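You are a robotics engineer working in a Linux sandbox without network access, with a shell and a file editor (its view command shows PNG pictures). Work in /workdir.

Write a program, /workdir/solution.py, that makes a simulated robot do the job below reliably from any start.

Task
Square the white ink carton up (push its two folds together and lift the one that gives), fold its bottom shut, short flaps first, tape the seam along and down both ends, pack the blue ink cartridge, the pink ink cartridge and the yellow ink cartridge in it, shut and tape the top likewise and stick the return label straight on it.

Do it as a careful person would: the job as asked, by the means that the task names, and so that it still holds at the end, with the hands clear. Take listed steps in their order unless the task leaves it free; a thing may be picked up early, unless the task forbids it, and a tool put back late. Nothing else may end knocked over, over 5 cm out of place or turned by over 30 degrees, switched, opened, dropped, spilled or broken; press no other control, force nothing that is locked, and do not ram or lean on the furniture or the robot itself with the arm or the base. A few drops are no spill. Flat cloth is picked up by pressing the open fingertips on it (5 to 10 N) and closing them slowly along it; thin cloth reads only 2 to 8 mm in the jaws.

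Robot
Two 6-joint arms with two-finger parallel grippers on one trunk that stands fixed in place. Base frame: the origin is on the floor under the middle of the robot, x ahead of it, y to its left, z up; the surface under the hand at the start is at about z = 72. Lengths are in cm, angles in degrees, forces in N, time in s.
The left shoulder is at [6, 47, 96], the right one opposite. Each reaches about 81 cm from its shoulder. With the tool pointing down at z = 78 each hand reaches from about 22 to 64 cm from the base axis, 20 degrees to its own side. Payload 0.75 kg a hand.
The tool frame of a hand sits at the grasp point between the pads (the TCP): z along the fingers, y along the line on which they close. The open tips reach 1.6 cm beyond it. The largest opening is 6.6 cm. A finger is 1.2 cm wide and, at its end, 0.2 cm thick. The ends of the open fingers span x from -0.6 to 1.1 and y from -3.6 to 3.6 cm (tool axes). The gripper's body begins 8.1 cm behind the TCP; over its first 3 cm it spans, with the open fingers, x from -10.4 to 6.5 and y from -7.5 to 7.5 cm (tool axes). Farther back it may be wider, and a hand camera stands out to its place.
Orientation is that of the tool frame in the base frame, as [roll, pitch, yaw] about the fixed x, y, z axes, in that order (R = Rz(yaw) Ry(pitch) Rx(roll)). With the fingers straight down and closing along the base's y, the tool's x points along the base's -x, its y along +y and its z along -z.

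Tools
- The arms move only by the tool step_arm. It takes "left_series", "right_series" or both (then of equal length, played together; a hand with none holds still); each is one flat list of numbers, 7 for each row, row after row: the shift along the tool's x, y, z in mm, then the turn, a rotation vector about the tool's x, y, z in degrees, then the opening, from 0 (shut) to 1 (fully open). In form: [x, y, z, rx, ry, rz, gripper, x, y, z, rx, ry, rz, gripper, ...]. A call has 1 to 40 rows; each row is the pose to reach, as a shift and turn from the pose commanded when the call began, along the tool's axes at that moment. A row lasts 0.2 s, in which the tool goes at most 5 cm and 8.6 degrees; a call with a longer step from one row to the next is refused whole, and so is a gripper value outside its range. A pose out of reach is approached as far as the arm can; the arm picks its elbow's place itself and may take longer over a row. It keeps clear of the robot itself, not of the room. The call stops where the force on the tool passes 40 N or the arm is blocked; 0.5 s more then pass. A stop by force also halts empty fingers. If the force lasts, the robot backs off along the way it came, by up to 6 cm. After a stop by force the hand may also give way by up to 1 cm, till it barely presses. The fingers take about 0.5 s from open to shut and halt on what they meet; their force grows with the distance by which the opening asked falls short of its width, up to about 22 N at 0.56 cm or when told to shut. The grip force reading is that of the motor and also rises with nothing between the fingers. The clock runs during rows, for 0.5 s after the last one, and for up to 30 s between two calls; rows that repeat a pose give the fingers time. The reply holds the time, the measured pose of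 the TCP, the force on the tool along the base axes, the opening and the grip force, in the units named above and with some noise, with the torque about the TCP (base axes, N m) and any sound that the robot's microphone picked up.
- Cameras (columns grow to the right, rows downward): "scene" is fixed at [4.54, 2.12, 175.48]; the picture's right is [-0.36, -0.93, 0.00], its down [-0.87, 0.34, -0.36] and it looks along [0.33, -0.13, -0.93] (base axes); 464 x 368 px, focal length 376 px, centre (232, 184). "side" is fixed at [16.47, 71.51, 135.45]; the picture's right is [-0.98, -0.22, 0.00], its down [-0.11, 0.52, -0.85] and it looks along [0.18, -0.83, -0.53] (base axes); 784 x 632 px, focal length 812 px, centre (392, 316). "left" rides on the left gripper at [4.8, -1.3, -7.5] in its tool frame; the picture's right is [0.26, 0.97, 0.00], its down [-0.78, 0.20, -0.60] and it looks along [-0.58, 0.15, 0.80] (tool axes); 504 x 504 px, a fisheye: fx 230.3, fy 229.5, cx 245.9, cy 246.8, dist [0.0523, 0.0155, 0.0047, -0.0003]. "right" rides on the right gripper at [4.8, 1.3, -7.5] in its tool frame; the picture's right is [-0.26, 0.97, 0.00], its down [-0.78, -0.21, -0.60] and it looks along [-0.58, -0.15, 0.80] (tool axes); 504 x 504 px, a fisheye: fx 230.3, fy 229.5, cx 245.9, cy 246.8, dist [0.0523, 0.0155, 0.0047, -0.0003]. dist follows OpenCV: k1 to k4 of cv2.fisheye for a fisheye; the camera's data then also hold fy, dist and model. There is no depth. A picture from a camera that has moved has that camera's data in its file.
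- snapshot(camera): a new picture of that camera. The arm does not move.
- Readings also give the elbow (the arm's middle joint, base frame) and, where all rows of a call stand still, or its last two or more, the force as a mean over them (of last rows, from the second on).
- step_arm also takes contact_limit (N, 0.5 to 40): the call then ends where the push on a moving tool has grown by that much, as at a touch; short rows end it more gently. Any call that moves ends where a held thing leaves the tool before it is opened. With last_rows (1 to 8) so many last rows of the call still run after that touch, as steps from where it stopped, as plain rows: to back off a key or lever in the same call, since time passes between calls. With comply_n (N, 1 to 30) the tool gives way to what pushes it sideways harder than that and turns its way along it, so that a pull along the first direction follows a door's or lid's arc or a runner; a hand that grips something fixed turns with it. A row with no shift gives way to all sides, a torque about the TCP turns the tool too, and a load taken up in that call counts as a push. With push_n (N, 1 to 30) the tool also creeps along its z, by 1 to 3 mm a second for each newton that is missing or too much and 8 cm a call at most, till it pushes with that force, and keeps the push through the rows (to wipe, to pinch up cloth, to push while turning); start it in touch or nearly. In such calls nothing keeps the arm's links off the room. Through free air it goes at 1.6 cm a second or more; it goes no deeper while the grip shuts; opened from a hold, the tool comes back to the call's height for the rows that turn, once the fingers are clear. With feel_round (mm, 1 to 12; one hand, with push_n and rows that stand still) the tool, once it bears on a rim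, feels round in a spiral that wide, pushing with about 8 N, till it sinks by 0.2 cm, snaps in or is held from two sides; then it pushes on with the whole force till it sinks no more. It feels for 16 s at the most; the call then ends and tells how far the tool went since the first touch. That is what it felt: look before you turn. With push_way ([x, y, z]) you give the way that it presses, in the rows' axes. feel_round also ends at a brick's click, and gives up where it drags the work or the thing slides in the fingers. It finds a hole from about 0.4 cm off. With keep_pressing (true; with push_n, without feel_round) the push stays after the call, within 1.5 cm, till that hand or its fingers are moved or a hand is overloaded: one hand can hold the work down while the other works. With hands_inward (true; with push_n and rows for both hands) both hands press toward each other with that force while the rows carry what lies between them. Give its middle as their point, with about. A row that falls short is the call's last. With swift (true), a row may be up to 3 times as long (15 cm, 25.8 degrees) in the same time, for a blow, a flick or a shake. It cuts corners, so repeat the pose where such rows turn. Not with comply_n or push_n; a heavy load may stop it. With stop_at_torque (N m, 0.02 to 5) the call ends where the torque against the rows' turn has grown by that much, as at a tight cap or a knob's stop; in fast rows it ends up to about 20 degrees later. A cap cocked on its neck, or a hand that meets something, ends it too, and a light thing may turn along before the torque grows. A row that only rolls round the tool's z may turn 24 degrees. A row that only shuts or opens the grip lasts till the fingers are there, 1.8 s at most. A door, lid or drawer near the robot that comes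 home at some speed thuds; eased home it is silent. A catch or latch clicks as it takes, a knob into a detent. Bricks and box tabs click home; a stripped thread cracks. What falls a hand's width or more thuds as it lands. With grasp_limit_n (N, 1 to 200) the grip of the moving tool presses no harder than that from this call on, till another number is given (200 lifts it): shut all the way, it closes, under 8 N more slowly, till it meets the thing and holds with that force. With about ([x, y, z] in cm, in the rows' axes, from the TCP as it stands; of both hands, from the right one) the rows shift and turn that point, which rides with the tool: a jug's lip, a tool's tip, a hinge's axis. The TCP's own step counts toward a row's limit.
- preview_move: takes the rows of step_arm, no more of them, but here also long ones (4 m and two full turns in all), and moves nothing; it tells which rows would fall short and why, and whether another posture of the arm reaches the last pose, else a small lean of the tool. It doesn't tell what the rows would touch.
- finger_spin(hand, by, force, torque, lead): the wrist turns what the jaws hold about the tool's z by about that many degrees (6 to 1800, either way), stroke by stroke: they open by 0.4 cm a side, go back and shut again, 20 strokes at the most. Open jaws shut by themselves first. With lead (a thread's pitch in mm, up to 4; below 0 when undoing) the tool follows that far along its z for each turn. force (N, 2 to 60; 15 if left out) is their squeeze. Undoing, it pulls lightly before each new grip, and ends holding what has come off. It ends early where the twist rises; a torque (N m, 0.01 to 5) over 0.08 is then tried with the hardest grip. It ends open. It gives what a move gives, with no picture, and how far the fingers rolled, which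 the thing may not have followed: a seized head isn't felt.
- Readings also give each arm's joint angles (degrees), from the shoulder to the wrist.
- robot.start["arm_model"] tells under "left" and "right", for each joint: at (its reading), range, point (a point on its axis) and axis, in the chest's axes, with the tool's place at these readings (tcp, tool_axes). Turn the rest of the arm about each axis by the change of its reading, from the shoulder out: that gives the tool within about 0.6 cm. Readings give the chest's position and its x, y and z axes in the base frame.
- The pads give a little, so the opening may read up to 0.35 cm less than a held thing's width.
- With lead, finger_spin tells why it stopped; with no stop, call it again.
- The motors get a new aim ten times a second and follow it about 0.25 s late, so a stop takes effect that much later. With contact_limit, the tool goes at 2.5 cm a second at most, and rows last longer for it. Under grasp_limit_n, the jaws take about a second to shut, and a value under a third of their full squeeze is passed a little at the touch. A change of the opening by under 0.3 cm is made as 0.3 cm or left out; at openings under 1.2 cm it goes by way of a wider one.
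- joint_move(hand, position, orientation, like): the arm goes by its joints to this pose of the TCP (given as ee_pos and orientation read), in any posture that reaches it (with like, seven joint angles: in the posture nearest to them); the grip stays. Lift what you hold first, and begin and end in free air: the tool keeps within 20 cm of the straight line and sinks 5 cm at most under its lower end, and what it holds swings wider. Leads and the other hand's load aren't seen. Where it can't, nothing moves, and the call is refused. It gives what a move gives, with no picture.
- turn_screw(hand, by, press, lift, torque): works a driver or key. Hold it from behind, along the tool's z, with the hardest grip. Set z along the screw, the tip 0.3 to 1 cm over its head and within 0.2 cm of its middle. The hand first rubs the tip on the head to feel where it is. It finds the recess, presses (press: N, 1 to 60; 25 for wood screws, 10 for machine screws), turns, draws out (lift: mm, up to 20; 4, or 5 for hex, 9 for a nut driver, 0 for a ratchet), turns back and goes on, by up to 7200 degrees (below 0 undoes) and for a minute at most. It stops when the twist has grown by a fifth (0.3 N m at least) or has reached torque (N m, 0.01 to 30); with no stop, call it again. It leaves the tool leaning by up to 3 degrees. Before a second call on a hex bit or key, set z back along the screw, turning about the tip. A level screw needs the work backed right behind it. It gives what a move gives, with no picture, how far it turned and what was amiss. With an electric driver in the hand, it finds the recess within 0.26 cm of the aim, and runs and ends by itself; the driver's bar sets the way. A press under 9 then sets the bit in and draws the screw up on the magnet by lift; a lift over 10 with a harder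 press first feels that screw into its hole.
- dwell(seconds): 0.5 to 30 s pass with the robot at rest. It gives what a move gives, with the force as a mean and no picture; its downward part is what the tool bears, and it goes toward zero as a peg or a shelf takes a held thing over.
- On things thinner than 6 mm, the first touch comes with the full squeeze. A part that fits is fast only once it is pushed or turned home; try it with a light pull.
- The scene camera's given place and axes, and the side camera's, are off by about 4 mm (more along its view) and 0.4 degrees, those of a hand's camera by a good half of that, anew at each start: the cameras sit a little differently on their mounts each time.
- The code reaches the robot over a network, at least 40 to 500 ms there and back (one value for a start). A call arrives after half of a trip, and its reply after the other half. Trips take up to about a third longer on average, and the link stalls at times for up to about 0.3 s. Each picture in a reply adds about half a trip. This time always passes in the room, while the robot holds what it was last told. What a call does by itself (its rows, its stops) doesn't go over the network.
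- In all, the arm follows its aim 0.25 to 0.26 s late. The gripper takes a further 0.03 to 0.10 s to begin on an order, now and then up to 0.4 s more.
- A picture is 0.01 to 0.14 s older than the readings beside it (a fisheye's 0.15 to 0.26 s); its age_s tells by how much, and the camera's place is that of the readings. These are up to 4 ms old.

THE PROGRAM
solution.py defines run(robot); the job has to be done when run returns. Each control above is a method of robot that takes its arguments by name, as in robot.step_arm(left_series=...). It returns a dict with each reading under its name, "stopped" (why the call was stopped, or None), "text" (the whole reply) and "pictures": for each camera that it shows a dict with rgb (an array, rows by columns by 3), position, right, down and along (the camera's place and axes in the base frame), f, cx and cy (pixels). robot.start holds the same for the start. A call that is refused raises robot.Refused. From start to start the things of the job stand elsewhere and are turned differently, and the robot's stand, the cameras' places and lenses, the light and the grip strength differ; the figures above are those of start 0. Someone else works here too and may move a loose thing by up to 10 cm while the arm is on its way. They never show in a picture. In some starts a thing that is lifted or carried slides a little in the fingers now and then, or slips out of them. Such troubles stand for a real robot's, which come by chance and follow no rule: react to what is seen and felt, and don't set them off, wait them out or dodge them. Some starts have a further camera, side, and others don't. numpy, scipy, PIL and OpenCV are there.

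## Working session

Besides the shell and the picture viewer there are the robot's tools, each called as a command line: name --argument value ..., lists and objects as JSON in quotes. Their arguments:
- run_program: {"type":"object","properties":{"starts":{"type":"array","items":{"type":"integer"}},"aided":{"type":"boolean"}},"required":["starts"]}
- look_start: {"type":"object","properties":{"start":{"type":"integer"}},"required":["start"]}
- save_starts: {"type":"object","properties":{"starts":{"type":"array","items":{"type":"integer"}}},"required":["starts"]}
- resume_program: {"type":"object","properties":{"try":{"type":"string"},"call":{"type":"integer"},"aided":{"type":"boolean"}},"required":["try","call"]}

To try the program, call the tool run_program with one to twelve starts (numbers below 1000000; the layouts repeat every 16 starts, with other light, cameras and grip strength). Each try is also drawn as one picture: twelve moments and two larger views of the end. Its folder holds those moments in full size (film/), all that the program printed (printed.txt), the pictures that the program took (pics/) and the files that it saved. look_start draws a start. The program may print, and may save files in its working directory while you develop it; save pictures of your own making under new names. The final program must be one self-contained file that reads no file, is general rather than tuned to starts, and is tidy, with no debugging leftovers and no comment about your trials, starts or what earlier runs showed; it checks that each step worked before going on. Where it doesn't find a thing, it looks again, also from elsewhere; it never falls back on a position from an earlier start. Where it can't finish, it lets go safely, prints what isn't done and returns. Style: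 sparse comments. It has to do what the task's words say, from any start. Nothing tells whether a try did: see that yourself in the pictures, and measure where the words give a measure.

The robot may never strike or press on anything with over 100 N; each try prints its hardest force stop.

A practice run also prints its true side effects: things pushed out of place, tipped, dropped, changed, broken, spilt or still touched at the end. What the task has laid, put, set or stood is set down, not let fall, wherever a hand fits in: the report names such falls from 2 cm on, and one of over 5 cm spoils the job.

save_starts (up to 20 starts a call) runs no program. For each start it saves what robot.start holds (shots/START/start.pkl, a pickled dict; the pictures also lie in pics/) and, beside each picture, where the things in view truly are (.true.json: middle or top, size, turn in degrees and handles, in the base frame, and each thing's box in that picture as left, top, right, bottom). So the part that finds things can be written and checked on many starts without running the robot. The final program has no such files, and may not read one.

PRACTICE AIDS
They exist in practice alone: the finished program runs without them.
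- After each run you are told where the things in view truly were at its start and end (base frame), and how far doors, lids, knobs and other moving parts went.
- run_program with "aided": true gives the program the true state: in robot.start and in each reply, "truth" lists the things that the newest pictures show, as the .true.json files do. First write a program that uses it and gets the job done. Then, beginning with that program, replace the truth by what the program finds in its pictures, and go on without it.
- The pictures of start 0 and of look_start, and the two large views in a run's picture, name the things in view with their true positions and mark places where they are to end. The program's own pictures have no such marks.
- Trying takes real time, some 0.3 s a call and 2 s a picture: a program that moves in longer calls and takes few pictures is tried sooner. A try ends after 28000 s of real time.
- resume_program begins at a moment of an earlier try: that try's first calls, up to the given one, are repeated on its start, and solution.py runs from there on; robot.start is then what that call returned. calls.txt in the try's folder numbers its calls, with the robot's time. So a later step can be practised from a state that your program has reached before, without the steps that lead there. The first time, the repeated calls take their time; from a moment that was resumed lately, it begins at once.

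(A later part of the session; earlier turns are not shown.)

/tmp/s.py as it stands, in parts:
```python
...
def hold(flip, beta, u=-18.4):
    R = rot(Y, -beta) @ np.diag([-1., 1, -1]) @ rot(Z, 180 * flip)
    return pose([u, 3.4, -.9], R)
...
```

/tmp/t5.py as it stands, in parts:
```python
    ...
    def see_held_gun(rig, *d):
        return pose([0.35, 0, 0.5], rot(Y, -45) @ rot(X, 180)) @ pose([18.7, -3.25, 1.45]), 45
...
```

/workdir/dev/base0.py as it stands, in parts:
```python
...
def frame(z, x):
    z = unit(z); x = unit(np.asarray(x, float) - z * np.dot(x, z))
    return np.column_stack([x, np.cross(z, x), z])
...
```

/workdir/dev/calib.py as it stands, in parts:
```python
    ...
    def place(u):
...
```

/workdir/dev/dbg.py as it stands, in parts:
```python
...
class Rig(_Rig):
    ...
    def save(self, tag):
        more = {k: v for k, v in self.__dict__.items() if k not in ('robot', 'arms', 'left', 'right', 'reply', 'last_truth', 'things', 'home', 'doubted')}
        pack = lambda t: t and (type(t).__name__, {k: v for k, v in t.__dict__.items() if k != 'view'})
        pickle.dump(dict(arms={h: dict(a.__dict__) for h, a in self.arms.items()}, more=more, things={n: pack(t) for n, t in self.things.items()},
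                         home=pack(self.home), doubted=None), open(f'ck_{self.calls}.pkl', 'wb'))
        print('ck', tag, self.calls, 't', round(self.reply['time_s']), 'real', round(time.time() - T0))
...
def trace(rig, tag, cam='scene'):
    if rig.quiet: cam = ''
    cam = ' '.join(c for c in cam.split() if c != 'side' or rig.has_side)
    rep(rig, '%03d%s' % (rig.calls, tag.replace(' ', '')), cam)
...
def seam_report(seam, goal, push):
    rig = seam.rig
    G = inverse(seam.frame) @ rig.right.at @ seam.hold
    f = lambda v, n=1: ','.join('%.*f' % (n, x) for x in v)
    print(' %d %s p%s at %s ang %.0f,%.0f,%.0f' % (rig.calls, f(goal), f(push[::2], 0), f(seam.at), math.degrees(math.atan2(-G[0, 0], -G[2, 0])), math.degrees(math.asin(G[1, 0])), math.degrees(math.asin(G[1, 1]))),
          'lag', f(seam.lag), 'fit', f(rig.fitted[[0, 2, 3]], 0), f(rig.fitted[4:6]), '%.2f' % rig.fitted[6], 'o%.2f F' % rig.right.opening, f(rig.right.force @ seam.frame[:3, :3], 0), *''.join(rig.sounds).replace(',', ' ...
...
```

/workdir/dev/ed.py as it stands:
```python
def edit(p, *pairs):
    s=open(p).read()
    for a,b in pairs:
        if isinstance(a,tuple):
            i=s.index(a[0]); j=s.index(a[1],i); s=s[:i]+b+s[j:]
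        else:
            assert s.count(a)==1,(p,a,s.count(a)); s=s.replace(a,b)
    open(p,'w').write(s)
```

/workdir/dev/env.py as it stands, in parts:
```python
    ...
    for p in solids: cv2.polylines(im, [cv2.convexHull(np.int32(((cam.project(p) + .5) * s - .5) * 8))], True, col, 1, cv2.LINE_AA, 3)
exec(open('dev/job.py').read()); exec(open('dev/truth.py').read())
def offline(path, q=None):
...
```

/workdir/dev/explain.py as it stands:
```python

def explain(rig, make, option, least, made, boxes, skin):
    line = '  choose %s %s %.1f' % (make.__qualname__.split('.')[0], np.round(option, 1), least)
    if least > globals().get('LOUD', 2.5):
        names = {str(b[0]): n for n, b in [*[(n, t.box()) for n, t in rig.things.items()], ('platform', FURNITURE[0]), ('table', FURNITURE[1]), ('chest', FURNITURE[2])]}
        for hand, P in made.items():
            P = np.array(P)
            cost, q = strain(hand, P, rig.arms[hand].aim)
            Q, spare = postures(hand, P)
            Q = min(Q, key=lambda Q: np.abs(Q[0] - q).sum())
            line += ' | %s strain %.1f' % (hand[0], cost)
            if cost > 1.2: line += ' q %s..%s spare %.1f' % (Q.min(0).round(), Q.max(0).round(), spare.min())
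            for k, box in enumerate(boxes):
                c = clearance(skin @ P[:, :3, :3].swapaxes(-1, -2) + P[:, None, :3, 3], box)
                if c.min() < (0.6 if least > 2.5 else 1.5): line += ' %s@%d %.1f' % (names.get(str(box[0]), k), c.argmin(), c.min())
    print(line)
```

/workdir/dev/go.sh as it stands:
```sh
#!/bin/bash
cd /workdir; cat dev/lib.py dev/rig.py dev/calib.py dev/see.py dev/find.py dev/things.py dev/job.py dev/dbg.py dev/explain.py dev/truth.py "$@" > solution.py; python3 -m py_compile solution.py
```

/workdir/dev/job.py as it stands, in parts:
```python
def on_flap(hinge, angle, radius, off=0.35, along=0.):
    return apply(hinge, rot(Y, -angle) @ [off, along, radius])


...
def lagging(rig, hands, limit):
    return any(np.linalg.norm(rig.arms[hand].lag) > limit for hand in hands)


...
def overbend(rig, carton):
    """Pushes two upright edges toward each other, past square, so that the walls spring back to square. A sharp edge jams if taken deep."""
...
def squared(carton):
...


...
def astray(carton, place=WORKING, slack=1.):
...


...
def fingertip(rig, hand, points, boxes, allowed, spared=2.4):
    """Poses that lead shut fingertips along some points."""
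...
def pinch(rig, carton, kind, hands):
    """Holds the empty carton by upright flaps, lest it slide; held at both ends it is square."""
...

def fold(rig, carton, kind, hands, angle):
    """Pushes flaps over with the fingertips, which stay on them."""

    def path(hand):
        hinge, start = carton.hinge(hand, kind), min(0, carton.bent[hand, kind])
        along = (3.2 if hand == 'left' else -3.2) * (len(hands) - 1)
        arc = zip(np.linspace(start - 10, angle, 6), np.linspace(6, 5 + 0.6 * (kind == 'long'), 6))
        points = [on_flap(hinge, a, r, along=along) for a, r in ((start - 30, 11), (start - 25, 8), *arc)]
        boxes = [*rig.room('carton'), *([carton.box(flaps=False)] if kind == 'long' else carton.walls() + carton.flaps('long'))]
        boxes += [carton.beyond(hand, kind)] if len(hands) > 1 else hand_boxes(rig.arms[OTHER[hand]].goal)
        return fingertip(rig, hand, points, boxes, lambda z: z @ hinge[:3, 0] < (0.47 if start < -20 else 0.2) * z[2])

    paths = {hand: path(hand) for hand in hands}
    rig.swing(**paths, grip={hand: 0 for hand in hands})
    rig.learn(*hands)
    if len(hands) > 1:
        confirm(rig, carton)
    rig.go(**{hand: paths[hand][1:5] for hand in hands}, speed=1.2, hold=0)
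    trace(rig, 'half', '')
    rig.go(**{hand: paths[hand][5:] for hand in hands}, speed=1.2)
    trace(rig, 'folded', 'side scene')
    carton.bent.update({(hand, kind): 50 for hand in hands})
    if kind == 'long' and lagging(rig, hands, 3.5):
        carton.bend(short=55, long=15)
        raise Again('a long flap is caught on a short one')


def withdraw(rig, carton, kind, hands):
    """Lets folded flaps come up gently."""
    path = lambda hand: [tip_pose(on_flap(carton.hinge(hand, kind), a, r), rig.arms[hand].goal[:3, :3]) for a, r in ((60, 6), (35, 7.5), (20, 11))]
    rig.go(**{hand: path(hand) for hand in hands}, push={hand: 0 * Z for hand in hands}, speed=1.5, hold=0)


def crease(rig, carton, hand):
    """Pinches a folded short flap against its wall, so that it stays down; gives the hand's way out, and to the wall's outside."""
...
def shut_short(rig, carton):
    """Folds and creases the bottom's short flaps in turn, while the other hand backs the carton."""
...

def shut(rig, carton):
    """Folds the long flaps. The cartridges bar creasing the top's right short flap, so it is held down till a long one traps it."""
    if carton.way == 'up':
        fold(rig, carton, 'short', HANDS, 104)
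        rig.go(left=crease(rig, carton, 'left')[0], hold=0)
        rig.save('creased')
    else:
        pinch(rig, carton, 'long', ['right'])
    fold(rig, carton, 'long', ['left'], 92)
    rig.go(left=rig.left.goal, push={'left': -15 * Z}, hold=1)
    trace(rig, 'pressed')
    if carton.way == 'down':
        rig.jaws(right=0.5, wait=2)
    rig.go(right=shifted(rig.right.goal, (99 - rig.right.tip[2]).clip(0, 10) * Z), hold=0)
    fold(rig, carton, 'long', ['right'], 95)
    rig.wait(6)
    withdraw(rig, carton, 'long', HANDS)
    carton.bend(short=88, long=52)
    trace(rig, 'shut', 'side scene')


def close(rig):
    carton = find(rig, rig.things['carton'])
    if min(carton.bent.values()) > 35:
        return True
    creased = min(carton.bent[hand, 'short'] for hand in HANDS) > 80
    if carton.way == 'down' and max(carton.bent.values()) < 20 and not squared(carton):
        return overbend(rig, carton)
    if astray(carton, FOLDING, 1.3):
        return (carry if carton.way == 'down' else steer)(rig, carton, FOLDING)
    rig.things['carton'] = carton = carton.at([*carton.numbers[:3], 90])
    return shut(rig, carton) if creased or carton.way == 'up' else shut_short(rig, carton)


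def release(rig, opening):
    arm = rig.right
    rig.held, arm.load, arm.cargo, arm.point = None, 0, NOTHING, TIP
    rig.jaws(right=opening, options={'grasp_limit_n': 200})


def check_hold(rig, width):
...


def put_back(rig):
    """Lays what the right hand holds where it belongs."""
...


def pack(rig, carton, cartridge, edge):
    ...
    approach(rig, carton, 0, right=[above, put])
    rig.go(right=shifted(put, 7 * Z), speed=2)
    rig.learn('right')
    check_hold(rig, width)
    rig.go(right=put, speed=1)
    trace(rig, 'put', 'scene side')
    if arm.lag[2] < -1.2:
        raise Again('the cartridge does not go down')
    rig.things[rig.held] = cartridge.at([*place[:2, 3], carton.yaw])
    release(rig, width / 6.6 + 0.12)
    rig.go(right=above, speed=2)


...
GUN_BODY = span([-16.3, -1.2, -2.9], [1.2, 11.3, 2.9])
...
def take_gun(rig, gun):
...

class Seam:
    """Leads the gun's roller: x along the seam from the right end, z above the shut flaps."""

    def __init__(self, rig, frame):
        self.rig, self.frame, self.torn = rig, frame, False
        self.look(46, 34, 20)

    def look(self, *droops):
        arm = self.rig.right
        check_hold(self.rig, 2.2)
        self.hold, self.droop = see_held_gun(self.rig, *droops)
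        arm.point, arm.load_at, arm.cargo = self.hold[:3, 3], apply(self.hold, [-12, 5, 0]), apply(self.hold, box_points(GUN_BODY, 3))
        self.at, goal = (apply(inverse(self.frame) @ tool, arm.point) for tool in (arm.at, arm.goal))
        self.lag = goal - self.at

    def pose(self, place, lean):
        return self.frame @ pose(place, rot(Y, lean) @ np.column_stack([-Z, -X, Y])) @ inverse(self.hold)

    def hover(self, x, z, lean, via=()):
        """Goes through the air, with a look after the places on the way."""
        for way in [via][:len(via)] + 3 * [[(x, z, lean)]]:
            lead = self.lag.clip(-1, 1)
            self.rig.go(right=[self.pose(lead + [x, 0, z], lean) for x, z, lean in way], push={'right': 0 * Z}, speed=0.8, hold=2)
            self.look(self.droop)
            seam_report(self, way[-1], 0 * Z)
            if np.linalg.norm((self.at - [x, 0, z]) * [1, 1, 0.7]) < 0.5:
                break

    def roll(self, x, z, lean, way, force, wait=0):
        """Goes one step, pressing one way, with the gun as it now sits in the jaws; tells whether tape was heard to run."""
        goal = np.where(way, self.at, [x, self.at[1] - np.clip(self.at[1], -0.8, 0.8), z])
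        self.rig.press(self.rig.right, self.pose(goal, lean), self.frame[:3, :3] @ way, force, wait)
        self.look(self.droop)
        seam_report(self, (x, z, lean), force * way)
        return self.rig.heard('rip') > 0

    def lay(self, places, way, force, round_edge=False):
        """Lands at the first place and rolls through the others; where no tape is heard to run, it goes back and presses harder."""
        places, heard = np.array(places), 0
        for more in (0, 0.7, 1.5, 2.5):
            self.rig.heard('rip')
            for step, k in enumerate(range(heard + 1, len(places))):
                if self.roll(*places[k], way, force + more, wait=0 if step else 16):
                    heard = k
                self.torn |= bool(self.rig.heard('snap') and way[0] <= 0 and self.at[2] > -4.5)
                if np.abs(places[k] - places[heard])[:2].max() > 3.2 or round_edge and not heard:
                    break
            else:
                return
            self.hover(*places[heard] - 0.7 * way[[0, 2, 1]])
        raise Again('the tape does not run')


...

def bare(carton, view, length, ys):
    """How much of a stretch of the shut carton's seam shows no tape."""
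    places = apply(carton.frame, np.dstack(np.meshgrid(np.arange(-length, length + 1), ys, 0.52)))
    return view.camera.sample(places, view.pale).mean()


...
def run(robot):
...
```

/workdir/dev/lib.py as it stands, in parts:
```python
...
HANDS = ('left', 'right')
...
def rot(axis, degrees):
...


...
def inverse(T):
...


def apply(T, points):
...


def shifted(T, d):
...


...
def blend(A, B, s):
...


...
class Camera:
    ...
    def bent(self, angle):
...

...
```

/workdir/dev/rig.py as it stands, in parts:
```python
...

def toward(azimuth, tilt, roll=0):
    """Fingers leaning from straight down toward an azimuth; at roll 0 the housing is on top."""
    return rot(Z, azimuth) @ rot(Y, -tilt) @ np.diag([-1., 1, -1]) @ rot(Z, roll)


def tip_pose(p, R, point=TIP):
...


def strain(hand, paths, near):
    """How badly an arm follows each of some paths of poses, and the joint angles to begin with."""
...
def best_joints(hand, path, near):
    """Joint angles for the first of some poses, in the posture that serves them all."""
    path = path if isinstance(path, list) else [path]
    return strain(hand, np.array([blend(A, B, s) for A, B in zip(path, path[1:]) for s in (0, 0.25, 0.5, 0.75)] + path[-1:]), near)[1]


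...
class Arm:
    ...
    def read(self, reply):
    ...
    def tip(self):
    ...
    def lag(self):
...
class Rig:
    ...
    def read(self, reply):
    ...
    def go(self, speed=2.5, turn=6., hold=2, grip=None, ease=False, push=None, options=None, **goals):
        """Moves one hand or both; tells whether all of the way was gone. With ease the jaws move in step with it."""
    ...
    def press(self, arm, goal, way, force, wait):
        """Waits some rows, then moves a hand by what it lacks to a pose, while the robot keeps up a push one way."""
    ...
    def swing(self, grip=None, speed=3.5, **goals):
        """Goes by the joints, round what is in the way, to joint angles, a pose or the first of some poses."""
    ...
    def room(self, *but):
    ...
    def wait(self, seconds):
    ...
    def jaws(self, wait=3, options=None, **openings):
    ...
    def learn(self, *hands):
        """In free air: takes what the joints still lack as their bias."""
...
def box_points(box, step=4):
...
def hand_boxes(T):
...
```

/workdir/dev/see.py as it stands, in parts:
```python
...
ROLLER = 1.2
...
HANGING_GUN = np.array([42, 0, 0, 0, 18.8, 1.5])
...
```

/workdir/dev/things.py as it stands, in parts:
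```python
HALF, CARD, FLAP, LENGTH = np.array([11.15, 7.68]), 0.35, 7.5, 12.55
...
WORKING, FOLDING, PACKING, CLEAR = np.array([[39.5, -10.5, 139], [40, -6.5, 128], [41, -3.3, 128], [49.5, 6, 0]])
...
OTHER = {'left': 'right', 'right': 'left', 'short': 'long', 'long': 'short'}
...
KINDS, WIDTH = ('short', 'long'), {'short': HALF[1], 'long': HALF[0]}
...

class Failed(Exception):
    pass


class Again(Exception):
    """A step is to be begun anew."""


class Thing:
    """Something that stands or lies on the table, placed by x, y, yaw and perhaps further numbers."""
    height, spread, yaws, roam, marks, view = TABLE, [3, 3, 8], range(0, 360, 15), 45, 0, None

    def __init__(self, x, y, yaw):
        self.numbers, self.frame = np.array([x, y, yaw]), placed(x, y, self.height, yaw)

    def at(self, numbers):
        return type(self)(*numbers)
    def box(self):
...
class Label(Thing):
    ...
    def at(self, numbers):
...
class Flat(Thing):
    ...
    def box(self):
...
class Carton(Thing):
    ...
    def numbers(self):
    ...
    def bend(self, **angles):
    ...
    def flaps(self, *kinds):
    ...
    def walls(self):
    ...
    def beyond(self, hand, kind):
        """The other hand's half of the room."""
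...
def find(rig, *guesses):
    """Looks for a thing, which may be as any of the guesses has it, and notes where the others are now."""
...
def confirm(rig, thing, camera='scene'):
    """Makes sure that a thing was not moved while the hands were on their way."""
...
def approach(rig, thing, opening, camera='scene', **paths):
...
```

```bash
cd /workdir; python3 - <<'E'
exec(open('/workdir/dev/ed.py').read())
edit('dev/rig.py',('''    return strain(hand, np.array([blend(A, B, s) for A, B in zip(path, path[1:]) for s in (0, 0.25, 0.5, 0.75)] + path[-1:]), near)[1]
''','''    cost, q = strain(hand, np.array([blend(A, B, s) for A, B in zip(path, path[1:]) for s in (0, 0.25, 0.5, 0.75)] + path[-1:]), near)
    if cost > 28:
        raise Again(f'the {hand} hand does not reach there')
    return q
'''),("def toward(",'''class Failed(Exception):
    pass


class Again(Exception):
    """A step is to be begun anew."""


def toward('''))
edit('dev/things.py',(("class Failed(Exception)","class Thing:"),""))
edit('dev/job.py',
(("def fold(rig, carton","def withdraw("),'''def fold(rig, carton, kind, hands, angle, give=0 * Z):
    """Pushes flaps over with the fingertips, which stay on them. Where the carton gives way, the other hand follows it."""
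    follower = {hand: shifted(rig.arms[hand].goal, give) for hand in HANDS if hand not in hands}

    def path(hand):
        hinge, start = carton.hinge(hand, kind), min(0, carton.bent[hand, kind])
        along = (3.2 if hand == 'left' else -3.2) * (len(hands) - 1)
        arc = zip(np.linspace(start - 10, angle, 6), np.linspace(6, 5 + 0.6 * (kind == 'long'), 6), (0, 0.4, 0.8, 1, 1, 1))
        points = [on_flap(hinge, a, r, along=along) + part * give for a, r, part in ((start - 30, 11, 0), (start - 25, 8, 0), *arc)]
        boxes = [*rig.room('carton'), *([carton.box(flaps=False)] if kind == 'long' else carton.walls() + carton.flaps('long'))]
        boxes += hand_boxes(follower[OTHER[hand]]) if follower else [carton.beyond(hand, kind)]
        return fingertip(rig, hand, points, boxes, lambda z: z @ hinge[:3, 0] < (0.47 if start < -20 else 0.2) * z[2])

    paths = {hand: path(hand) for hand in hands}
    rig.swing(**paths, grip={hand: 0 for hand in hands})
    rig.learn(*hands)
    if len(hands) > 1:
        confirm(rig, carton)
    rig.go(**{hand: paths[hand][1:5] for hand in hands}, speed=1.2, hold=0)
    trace(rig, 'half', '')
    rig.go(**{hand: paths[hand][5:] for hand in hands}, **(follower if give.any() else {}), speed=1.2)
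    trace(rig, 'folded', 'side scene')
    carton.bent.update({(hand, kind): 50 for hand in hands})
    if kind == 'long' and lagging(rig, hands, 3.5):
        carton.bend(short=55, long=15)
        raise Again('a long flap is caught on a short one')


'''),
(("def shut(rig, carton):","def release("),'''def shut(rig, carton):
    """Folds the long flaps. The cartridges bar creasing the top's right short flap, so it is held down till a long one traps it.
    The empty carton sways on the flaps that it stands on."""
    pinched = carton.way == 'down' and carton.bent['right', 'long'] < 20
    give = -2 * pinched * carton.hinge('right', 'long')[:3, 0]
    if carton.way == 'up':
        fold(rig, carton, 'short', HANDS, 104)
        rig.go(left=crease(rig, carton, 'left')[0], hold=0)
        rig.save('creased')
    if pinched:
        pinch(rig, carton, 'long', ['right'])
    fold(rig, carton, 'long', ['left'], 92)
    rig.go(left=rig.left.goal, push={'left': -15 * Z}, hold=1)
    trace(rig, 'pressed')
    if pinched:
        rig.jaws(right=0.5, wait=2)
    rig.go(right=shifted(rig.right.goal, (99 - rig.right.tip[2]).clip(0, 10) * Z), hold=0)
    fold(rig, carton, 'long', ['right'], 95, give)
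    rig.wait(6)
    rig.things['carton'] = carton = carton.at(carton.middle + give[:2])
    withdraw(rig, carton, 'long', HANDS)
    carton.bend(short=88, long=52)
    trace(rig, 'shut', 'side scene')


def close(rig):
    carton = find(rig, rig.things['carton'])
    short, long = ([carton.bent[hand, kind] for hand in HANDS] for kind in KINDS)
    if min(short + long) > 35:
        return True
    if carton.way == 'down' and max(short + long) < 20 and not squared(carton):
        return overbend(rig, carton)
    if astray(carton, FOLDING, 1.3 if max(long) < 20 else 2.5):
        return (carry if carton.way == 'down' and max(long) < 20 else steer)(rig, carton, FOLDING)
    rig.things['carton'] = carton = carton.at([*carton.numbers[:3], 90])
    return shut(rig, carton) if min(short) > 80 or max(long) > 35 or carton.way == 'up' else shut_short(rig, carton)


'''),
("""    rig.things[rig.held] = cartridge.at([*place[:2, 3], carton.yaw])
""","""    rig.things[rig.held], rig.count['slips', rig.held] = cartridge.at([*place[:2, 3], carton.yaw]), 0
"""),
(("class Seam:","def bare("),'''class Seam:
    """Leads the gun's roller: x along the seam from the right end, z above the shut flaps."""

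    def __init__(self, rig, frame):
        self.rig, self.frame, self.fit, self.torn = rig, frame, HANGING_GUN, False
        self.look()

    def look(self):
        arm = self.rig.right
        check_hold(self.rig, 2.2)
        self.hold, self.fit = see_held_gun(self.rig, self.fit)
        arm.point, arm.load_at, arm.cargo = self.hold[:3, 3], apply(self.hold, [-12, 5, 0]), apply(self.hold, box_points(GUN_BODY, 3))
        self.at, goal = (apply(inverse(self.frame) @ tool, arm.point) for tool in (arm.at, arm.goal))
        self.lag = goal - self.at

    def pose(self, place, lean):
        return self.frame @ pose(place, rot(Y, lean) @ np.column_stack([-Z, -X, Y])) @ inverse(self.hold)

    def fly(self, way, speed):
        self.rig.go(right=[self.pose(self.lag.clip(-2, 2) + [x, 0, z], lean) for x, z, lean in way], push={'right': 0 * Z}, speed=speed, hold=2)
        self.look()
        seam_report(self, way[-1], 0 * Z)

    def hover(self, x, z, lean, via=()):
        """Goes through the air, with a look after the places on the way."""
        for way in [via][:len(via)] + 3 * [[(x, z, lean)]]:
            self.fly(way, 0.8)
            if np.linalg.norm((self.at - [x, 0, z]) * [1, 1, 0.7]) < 0.5:
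                break

    def leave(self, lean):
        """Draws the gun off, up and back along the seam."""
        x, _, z = self.at
        out = x + 2 * np.sign(x) * (z < 0)
        self.fly([(out, z + 1.5, lean), (out, 6, lean), *[(x, 7, 1.2 * x + 10) for x in (4, -6, -14) if x < out - 4]], 1.5)

    def roll(self, x, z, lean, way, force, wait=0):
        """Goes one step, pressing one way, with the gun as it now sits in the jaws; tells whether tape was heard to run."""
        goal = np.where(way, self.at, [x, self.at[1] - np.clip(self.at[1], -0.8, 0.8), z])
        self.rig.press(self.rig.right, self.pose(goal, lean), self.frame[:3, :3] @ way, force, wait)
        self.look()
        seam_report(self, (x, z, lean), force * way)
        return self.rig.heard('rip') > 0

    def lay(self, places, way, least, round_edge=False, sag=0.):
        """Lands at the first place and rolls through the others; where no tape is heard to run, it goes back and presses harder.
        Round an edge the tape has to run as the roller lands, if it was not drawn out before."""
        places, heard = np.array(places), 0
        for force in np.linspace(least, 5.5, 4):
            round_edge &= not self.rig.heard('rip')
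            for step, k in enumerate(range(heard + 1, len(places))):
                if self.roll(*places[k] + sag * Y, way, force, wait=0 if step else 16):
                    heard = k
                self.torn, sag = self.torn or self.rig.heard('snap') and way[0] <= 0 and self.at[2] > -4.5, 0
                if np.abs(places[k] - places[heard])[:2].max() > 3.2 or round_edge and not heard:
                    break
            else:
                return
            off = -way[[0, 2, 1]]
            self.hover(*places[heard] + 0.7 * off, via=[np.r_[self.at[::2], places[k, 2]] + 1.2 * off])
        self.leave(places[heard, 2])
        raise Again('the tape does not run')


def tape(rig, carton, gun):
    """The left hand holds the flaps down, first astride the seam and then beside it, while the right one runs the gun."""
    top, end = shifted(carton.frame, 0.52 * Z), HALF[0] + CARD / 2 + ROLLER
    astride = lambda z: top @ tip_pose([5, 0, z], toward(180, 40))
    beside = lambda z: top @ tip_pose([4, -5.6, z], toward(123, 40, -90))
    along = [(x, ROLLER, np.interp(x, [-7, 10], [5, 28])) for x in (-10.2, -9.2, -6.8, -4, -1.2, 1.6, 4.4, 7.2, 10)]
    near, far = [(-end, z, -28) for z in (-5.7, -4.2, -3, -1.2)], [(end, z, 61) for z in (-1, -1.6, -4.2, -6.2)]
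    approach(rig, carton, 1, left=[astride(9), astride(0)])
    rig.go(left=astride(0.2), speed=1, hold=1)
    rig.go(left=astride(0.2), push={'left': -14 * Z}, hold=1)
    trace(rig, 'held', 'side scene')
    take_gun(rig, gun)
    rig.save('gun')
    seam = Seam(rig, top @ pose(-0.45 * Y))
    rig.swing(right=[seam.pose([x, 0, z], lean) for x, z, lean in ((-end - 2.5, 5, -15), near[0], along[4], far[-1])], speed=2.5)
    rig.learn('right')
    rig.heard('snap')
    seam.look()
    seam.hover(-end - 0.7, *near[0][1:])
    seam.lay(near, X, 2.8)
    seam.frame = top @ pose(np.clip(seam.at[0] + end, -0.8, 0.8) * X)
    trace(rig, 'leg', 'side scene')
    seam.hover(along[0][0], 2.1, 5, via=[(-end - 0.7, -1, -28), (-end - 0.4, 2.2, -15)])
    seam.lay(along[:4], -Z, 4, round_edge=True)
    carton.bend(short=90, long=90)
    rig.go(left=astride(4), push={'left': 0 * Z}, hold=0)
    rig.go(left=[beside(3), beside(0.2)], grip={'left': 0}, ease=True, speed=1.5, hold=1)
    rig.go(left=beside(0.2), push={'left': -14 * Z}, hold=1)
    rig.save('beside')
    seam.lay(along[3:], -Z, 4)
    seam.hover(end + 0.7, -0.7, 61, via=[(10.4, 2.2, 34), (end + 0.7, 1.2, 61)])
    seam.lay(far, -X, 3.3, round_edge=True, sag=0.9)
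    trace(rig, 'leg', 'side scene')
    for lean in (50, 42, 34, 26):
        seam.roll(*seam.at[::2], lean, -X, 2.8)
        if rig.heard('snap'):
            break
    rig.count['strips', carton.way] += not seam.torn
    seam.leave(42)
    rig.go(left=beside(9), push={'left': 0 * Z}, hold=1)
    trace(rig, 'taped', 'side scene')
    put_back(rig)
    rig.things['gun'] = rig.home


'''))
E
cat /tmp/t5.py
```

```text
exec(open('/workdir/dev/env.py').read())
import glob
for ck in ('082_start0/ck_184.pkl',):
    rig = perfect(offline(ck))
    rig.home = rig.things['gun']; rig.way_back = None
    rig.sounds = []
    rig.heard = lambda s: s == 'rip'
    def see_held_gun(rig, *d):
        return pose([0.35, 0, 0.5], rot(Y, -45) @ rot(X, 180)) @ pose([18.7, -3.25, 1.45]), 45
    def T(name, f, *a):
        t = time.time(); r = rig.rows
        f(rig, *a); print('==', name, '%.1fs' % (time.time() - t), rig.rows - r, 'rows', rig.things['carton'].numbers.round())
    C = lambda: rig.things['carton']
    rig.things['carton'] = Flat(45, 4, 5)
    T('squeeze', squeeze, C()); rig.swing(**PARKED)
    T('stand', stand, C()); rig.swing(**PARKED)
    T('overbend', overbend, C()); rig.swing(**PARKED)
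    T('carry', carry, C(), FOLDING); rig.swing(**PARKED)
    T('shut_short', shut_short, C()); rig.swing(**PARKED)
    T('shut', shut, C()); rig.swing(**PARKED)
    T('steer', steer, C()); rig.swing(**PARKED)
    T('tape', tape, C(), rig.things['gun']); rig.swing(**PARKED)
    T('flip', flip, C()); rig.swing(**PARKED)
    while astray(C(), FOLDING): T('steer', steer, C(), FOLDING); rig.swing(**PARKED)
    T('splay', splay, C(), 'long'); rig.swing(**PARKED)
    T('splay', splay, C(), 'short'); rig.swing(**PARKED)
    for k, n in enumerate(sorted(CARTRIDGES, key=lambda n: rig.things[n].numbers[0])):
        T('pack', pack, C(), rig.things[n], -8.5 + 4 * k); rig.swing(**PARKED)
    print(packed(rig))
    for n in CARTRIDGES: rig.things.pop(n)
    T('shut', shut, C()); rig.swing(**PARKED)
    T('steer', steer, C()); rig.swing(**PARKED)
    T('tape', tape, C(), rig.things['gun']); rig.swing(**PARKED)
    T('stick', stick, C(), rig.things['label']); rig.swing(**PARKED)
```

```bash
cd /workdir; wc -l dev/{lib,rig,calib,see,find,things,job,dbg}.py; cat dev/go.sh; cat dev/e58.py; python3 -m py_compile dev/job.py && echo ok
```

```text
   170 dev/lib.py
   389 dev/rig.py
   123 dev/calib.py
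    87 dev/see.py
   125 dev/find.py
   260 dev/things.py
   815 dev/job.py
   122 dev/dbg.py
  2091 total
#!/bin/bash
cd /workdir; cat dev/lib.py dev/rig.py dev/calib.py dev/see.py dev/find.py dev/things.py dev/job.py dev/dbg.py dev/explain.py dev/truth.py "$@" > solution.py; python3 -m py_compile solution.py
def run(robot):
    for k, n in ((1, 9), (2, 6), (3, 4), (4, 3), (5, 11), (6, 4), (7, 4), (8, 3)):
        STEPS[k] = (*STEPS[k][:2], n)
    rig = Rig(robot)
    rig.has_side = 'side' in robot.start['pictures']
    for k, (name, step, rounds) in enumerate(STEPS):
        print('####', k, name)
        def timed(rig):
            if time.time() - T0 > 4500: raise Failed('real time')
            return step(rig)
        try: persist(rig, timed, rounds)
        except Failed as why: return print('FAILED', why)
        if k in (3, 7): peek(rig)
        rig.save('after %d' % k)
ok
```

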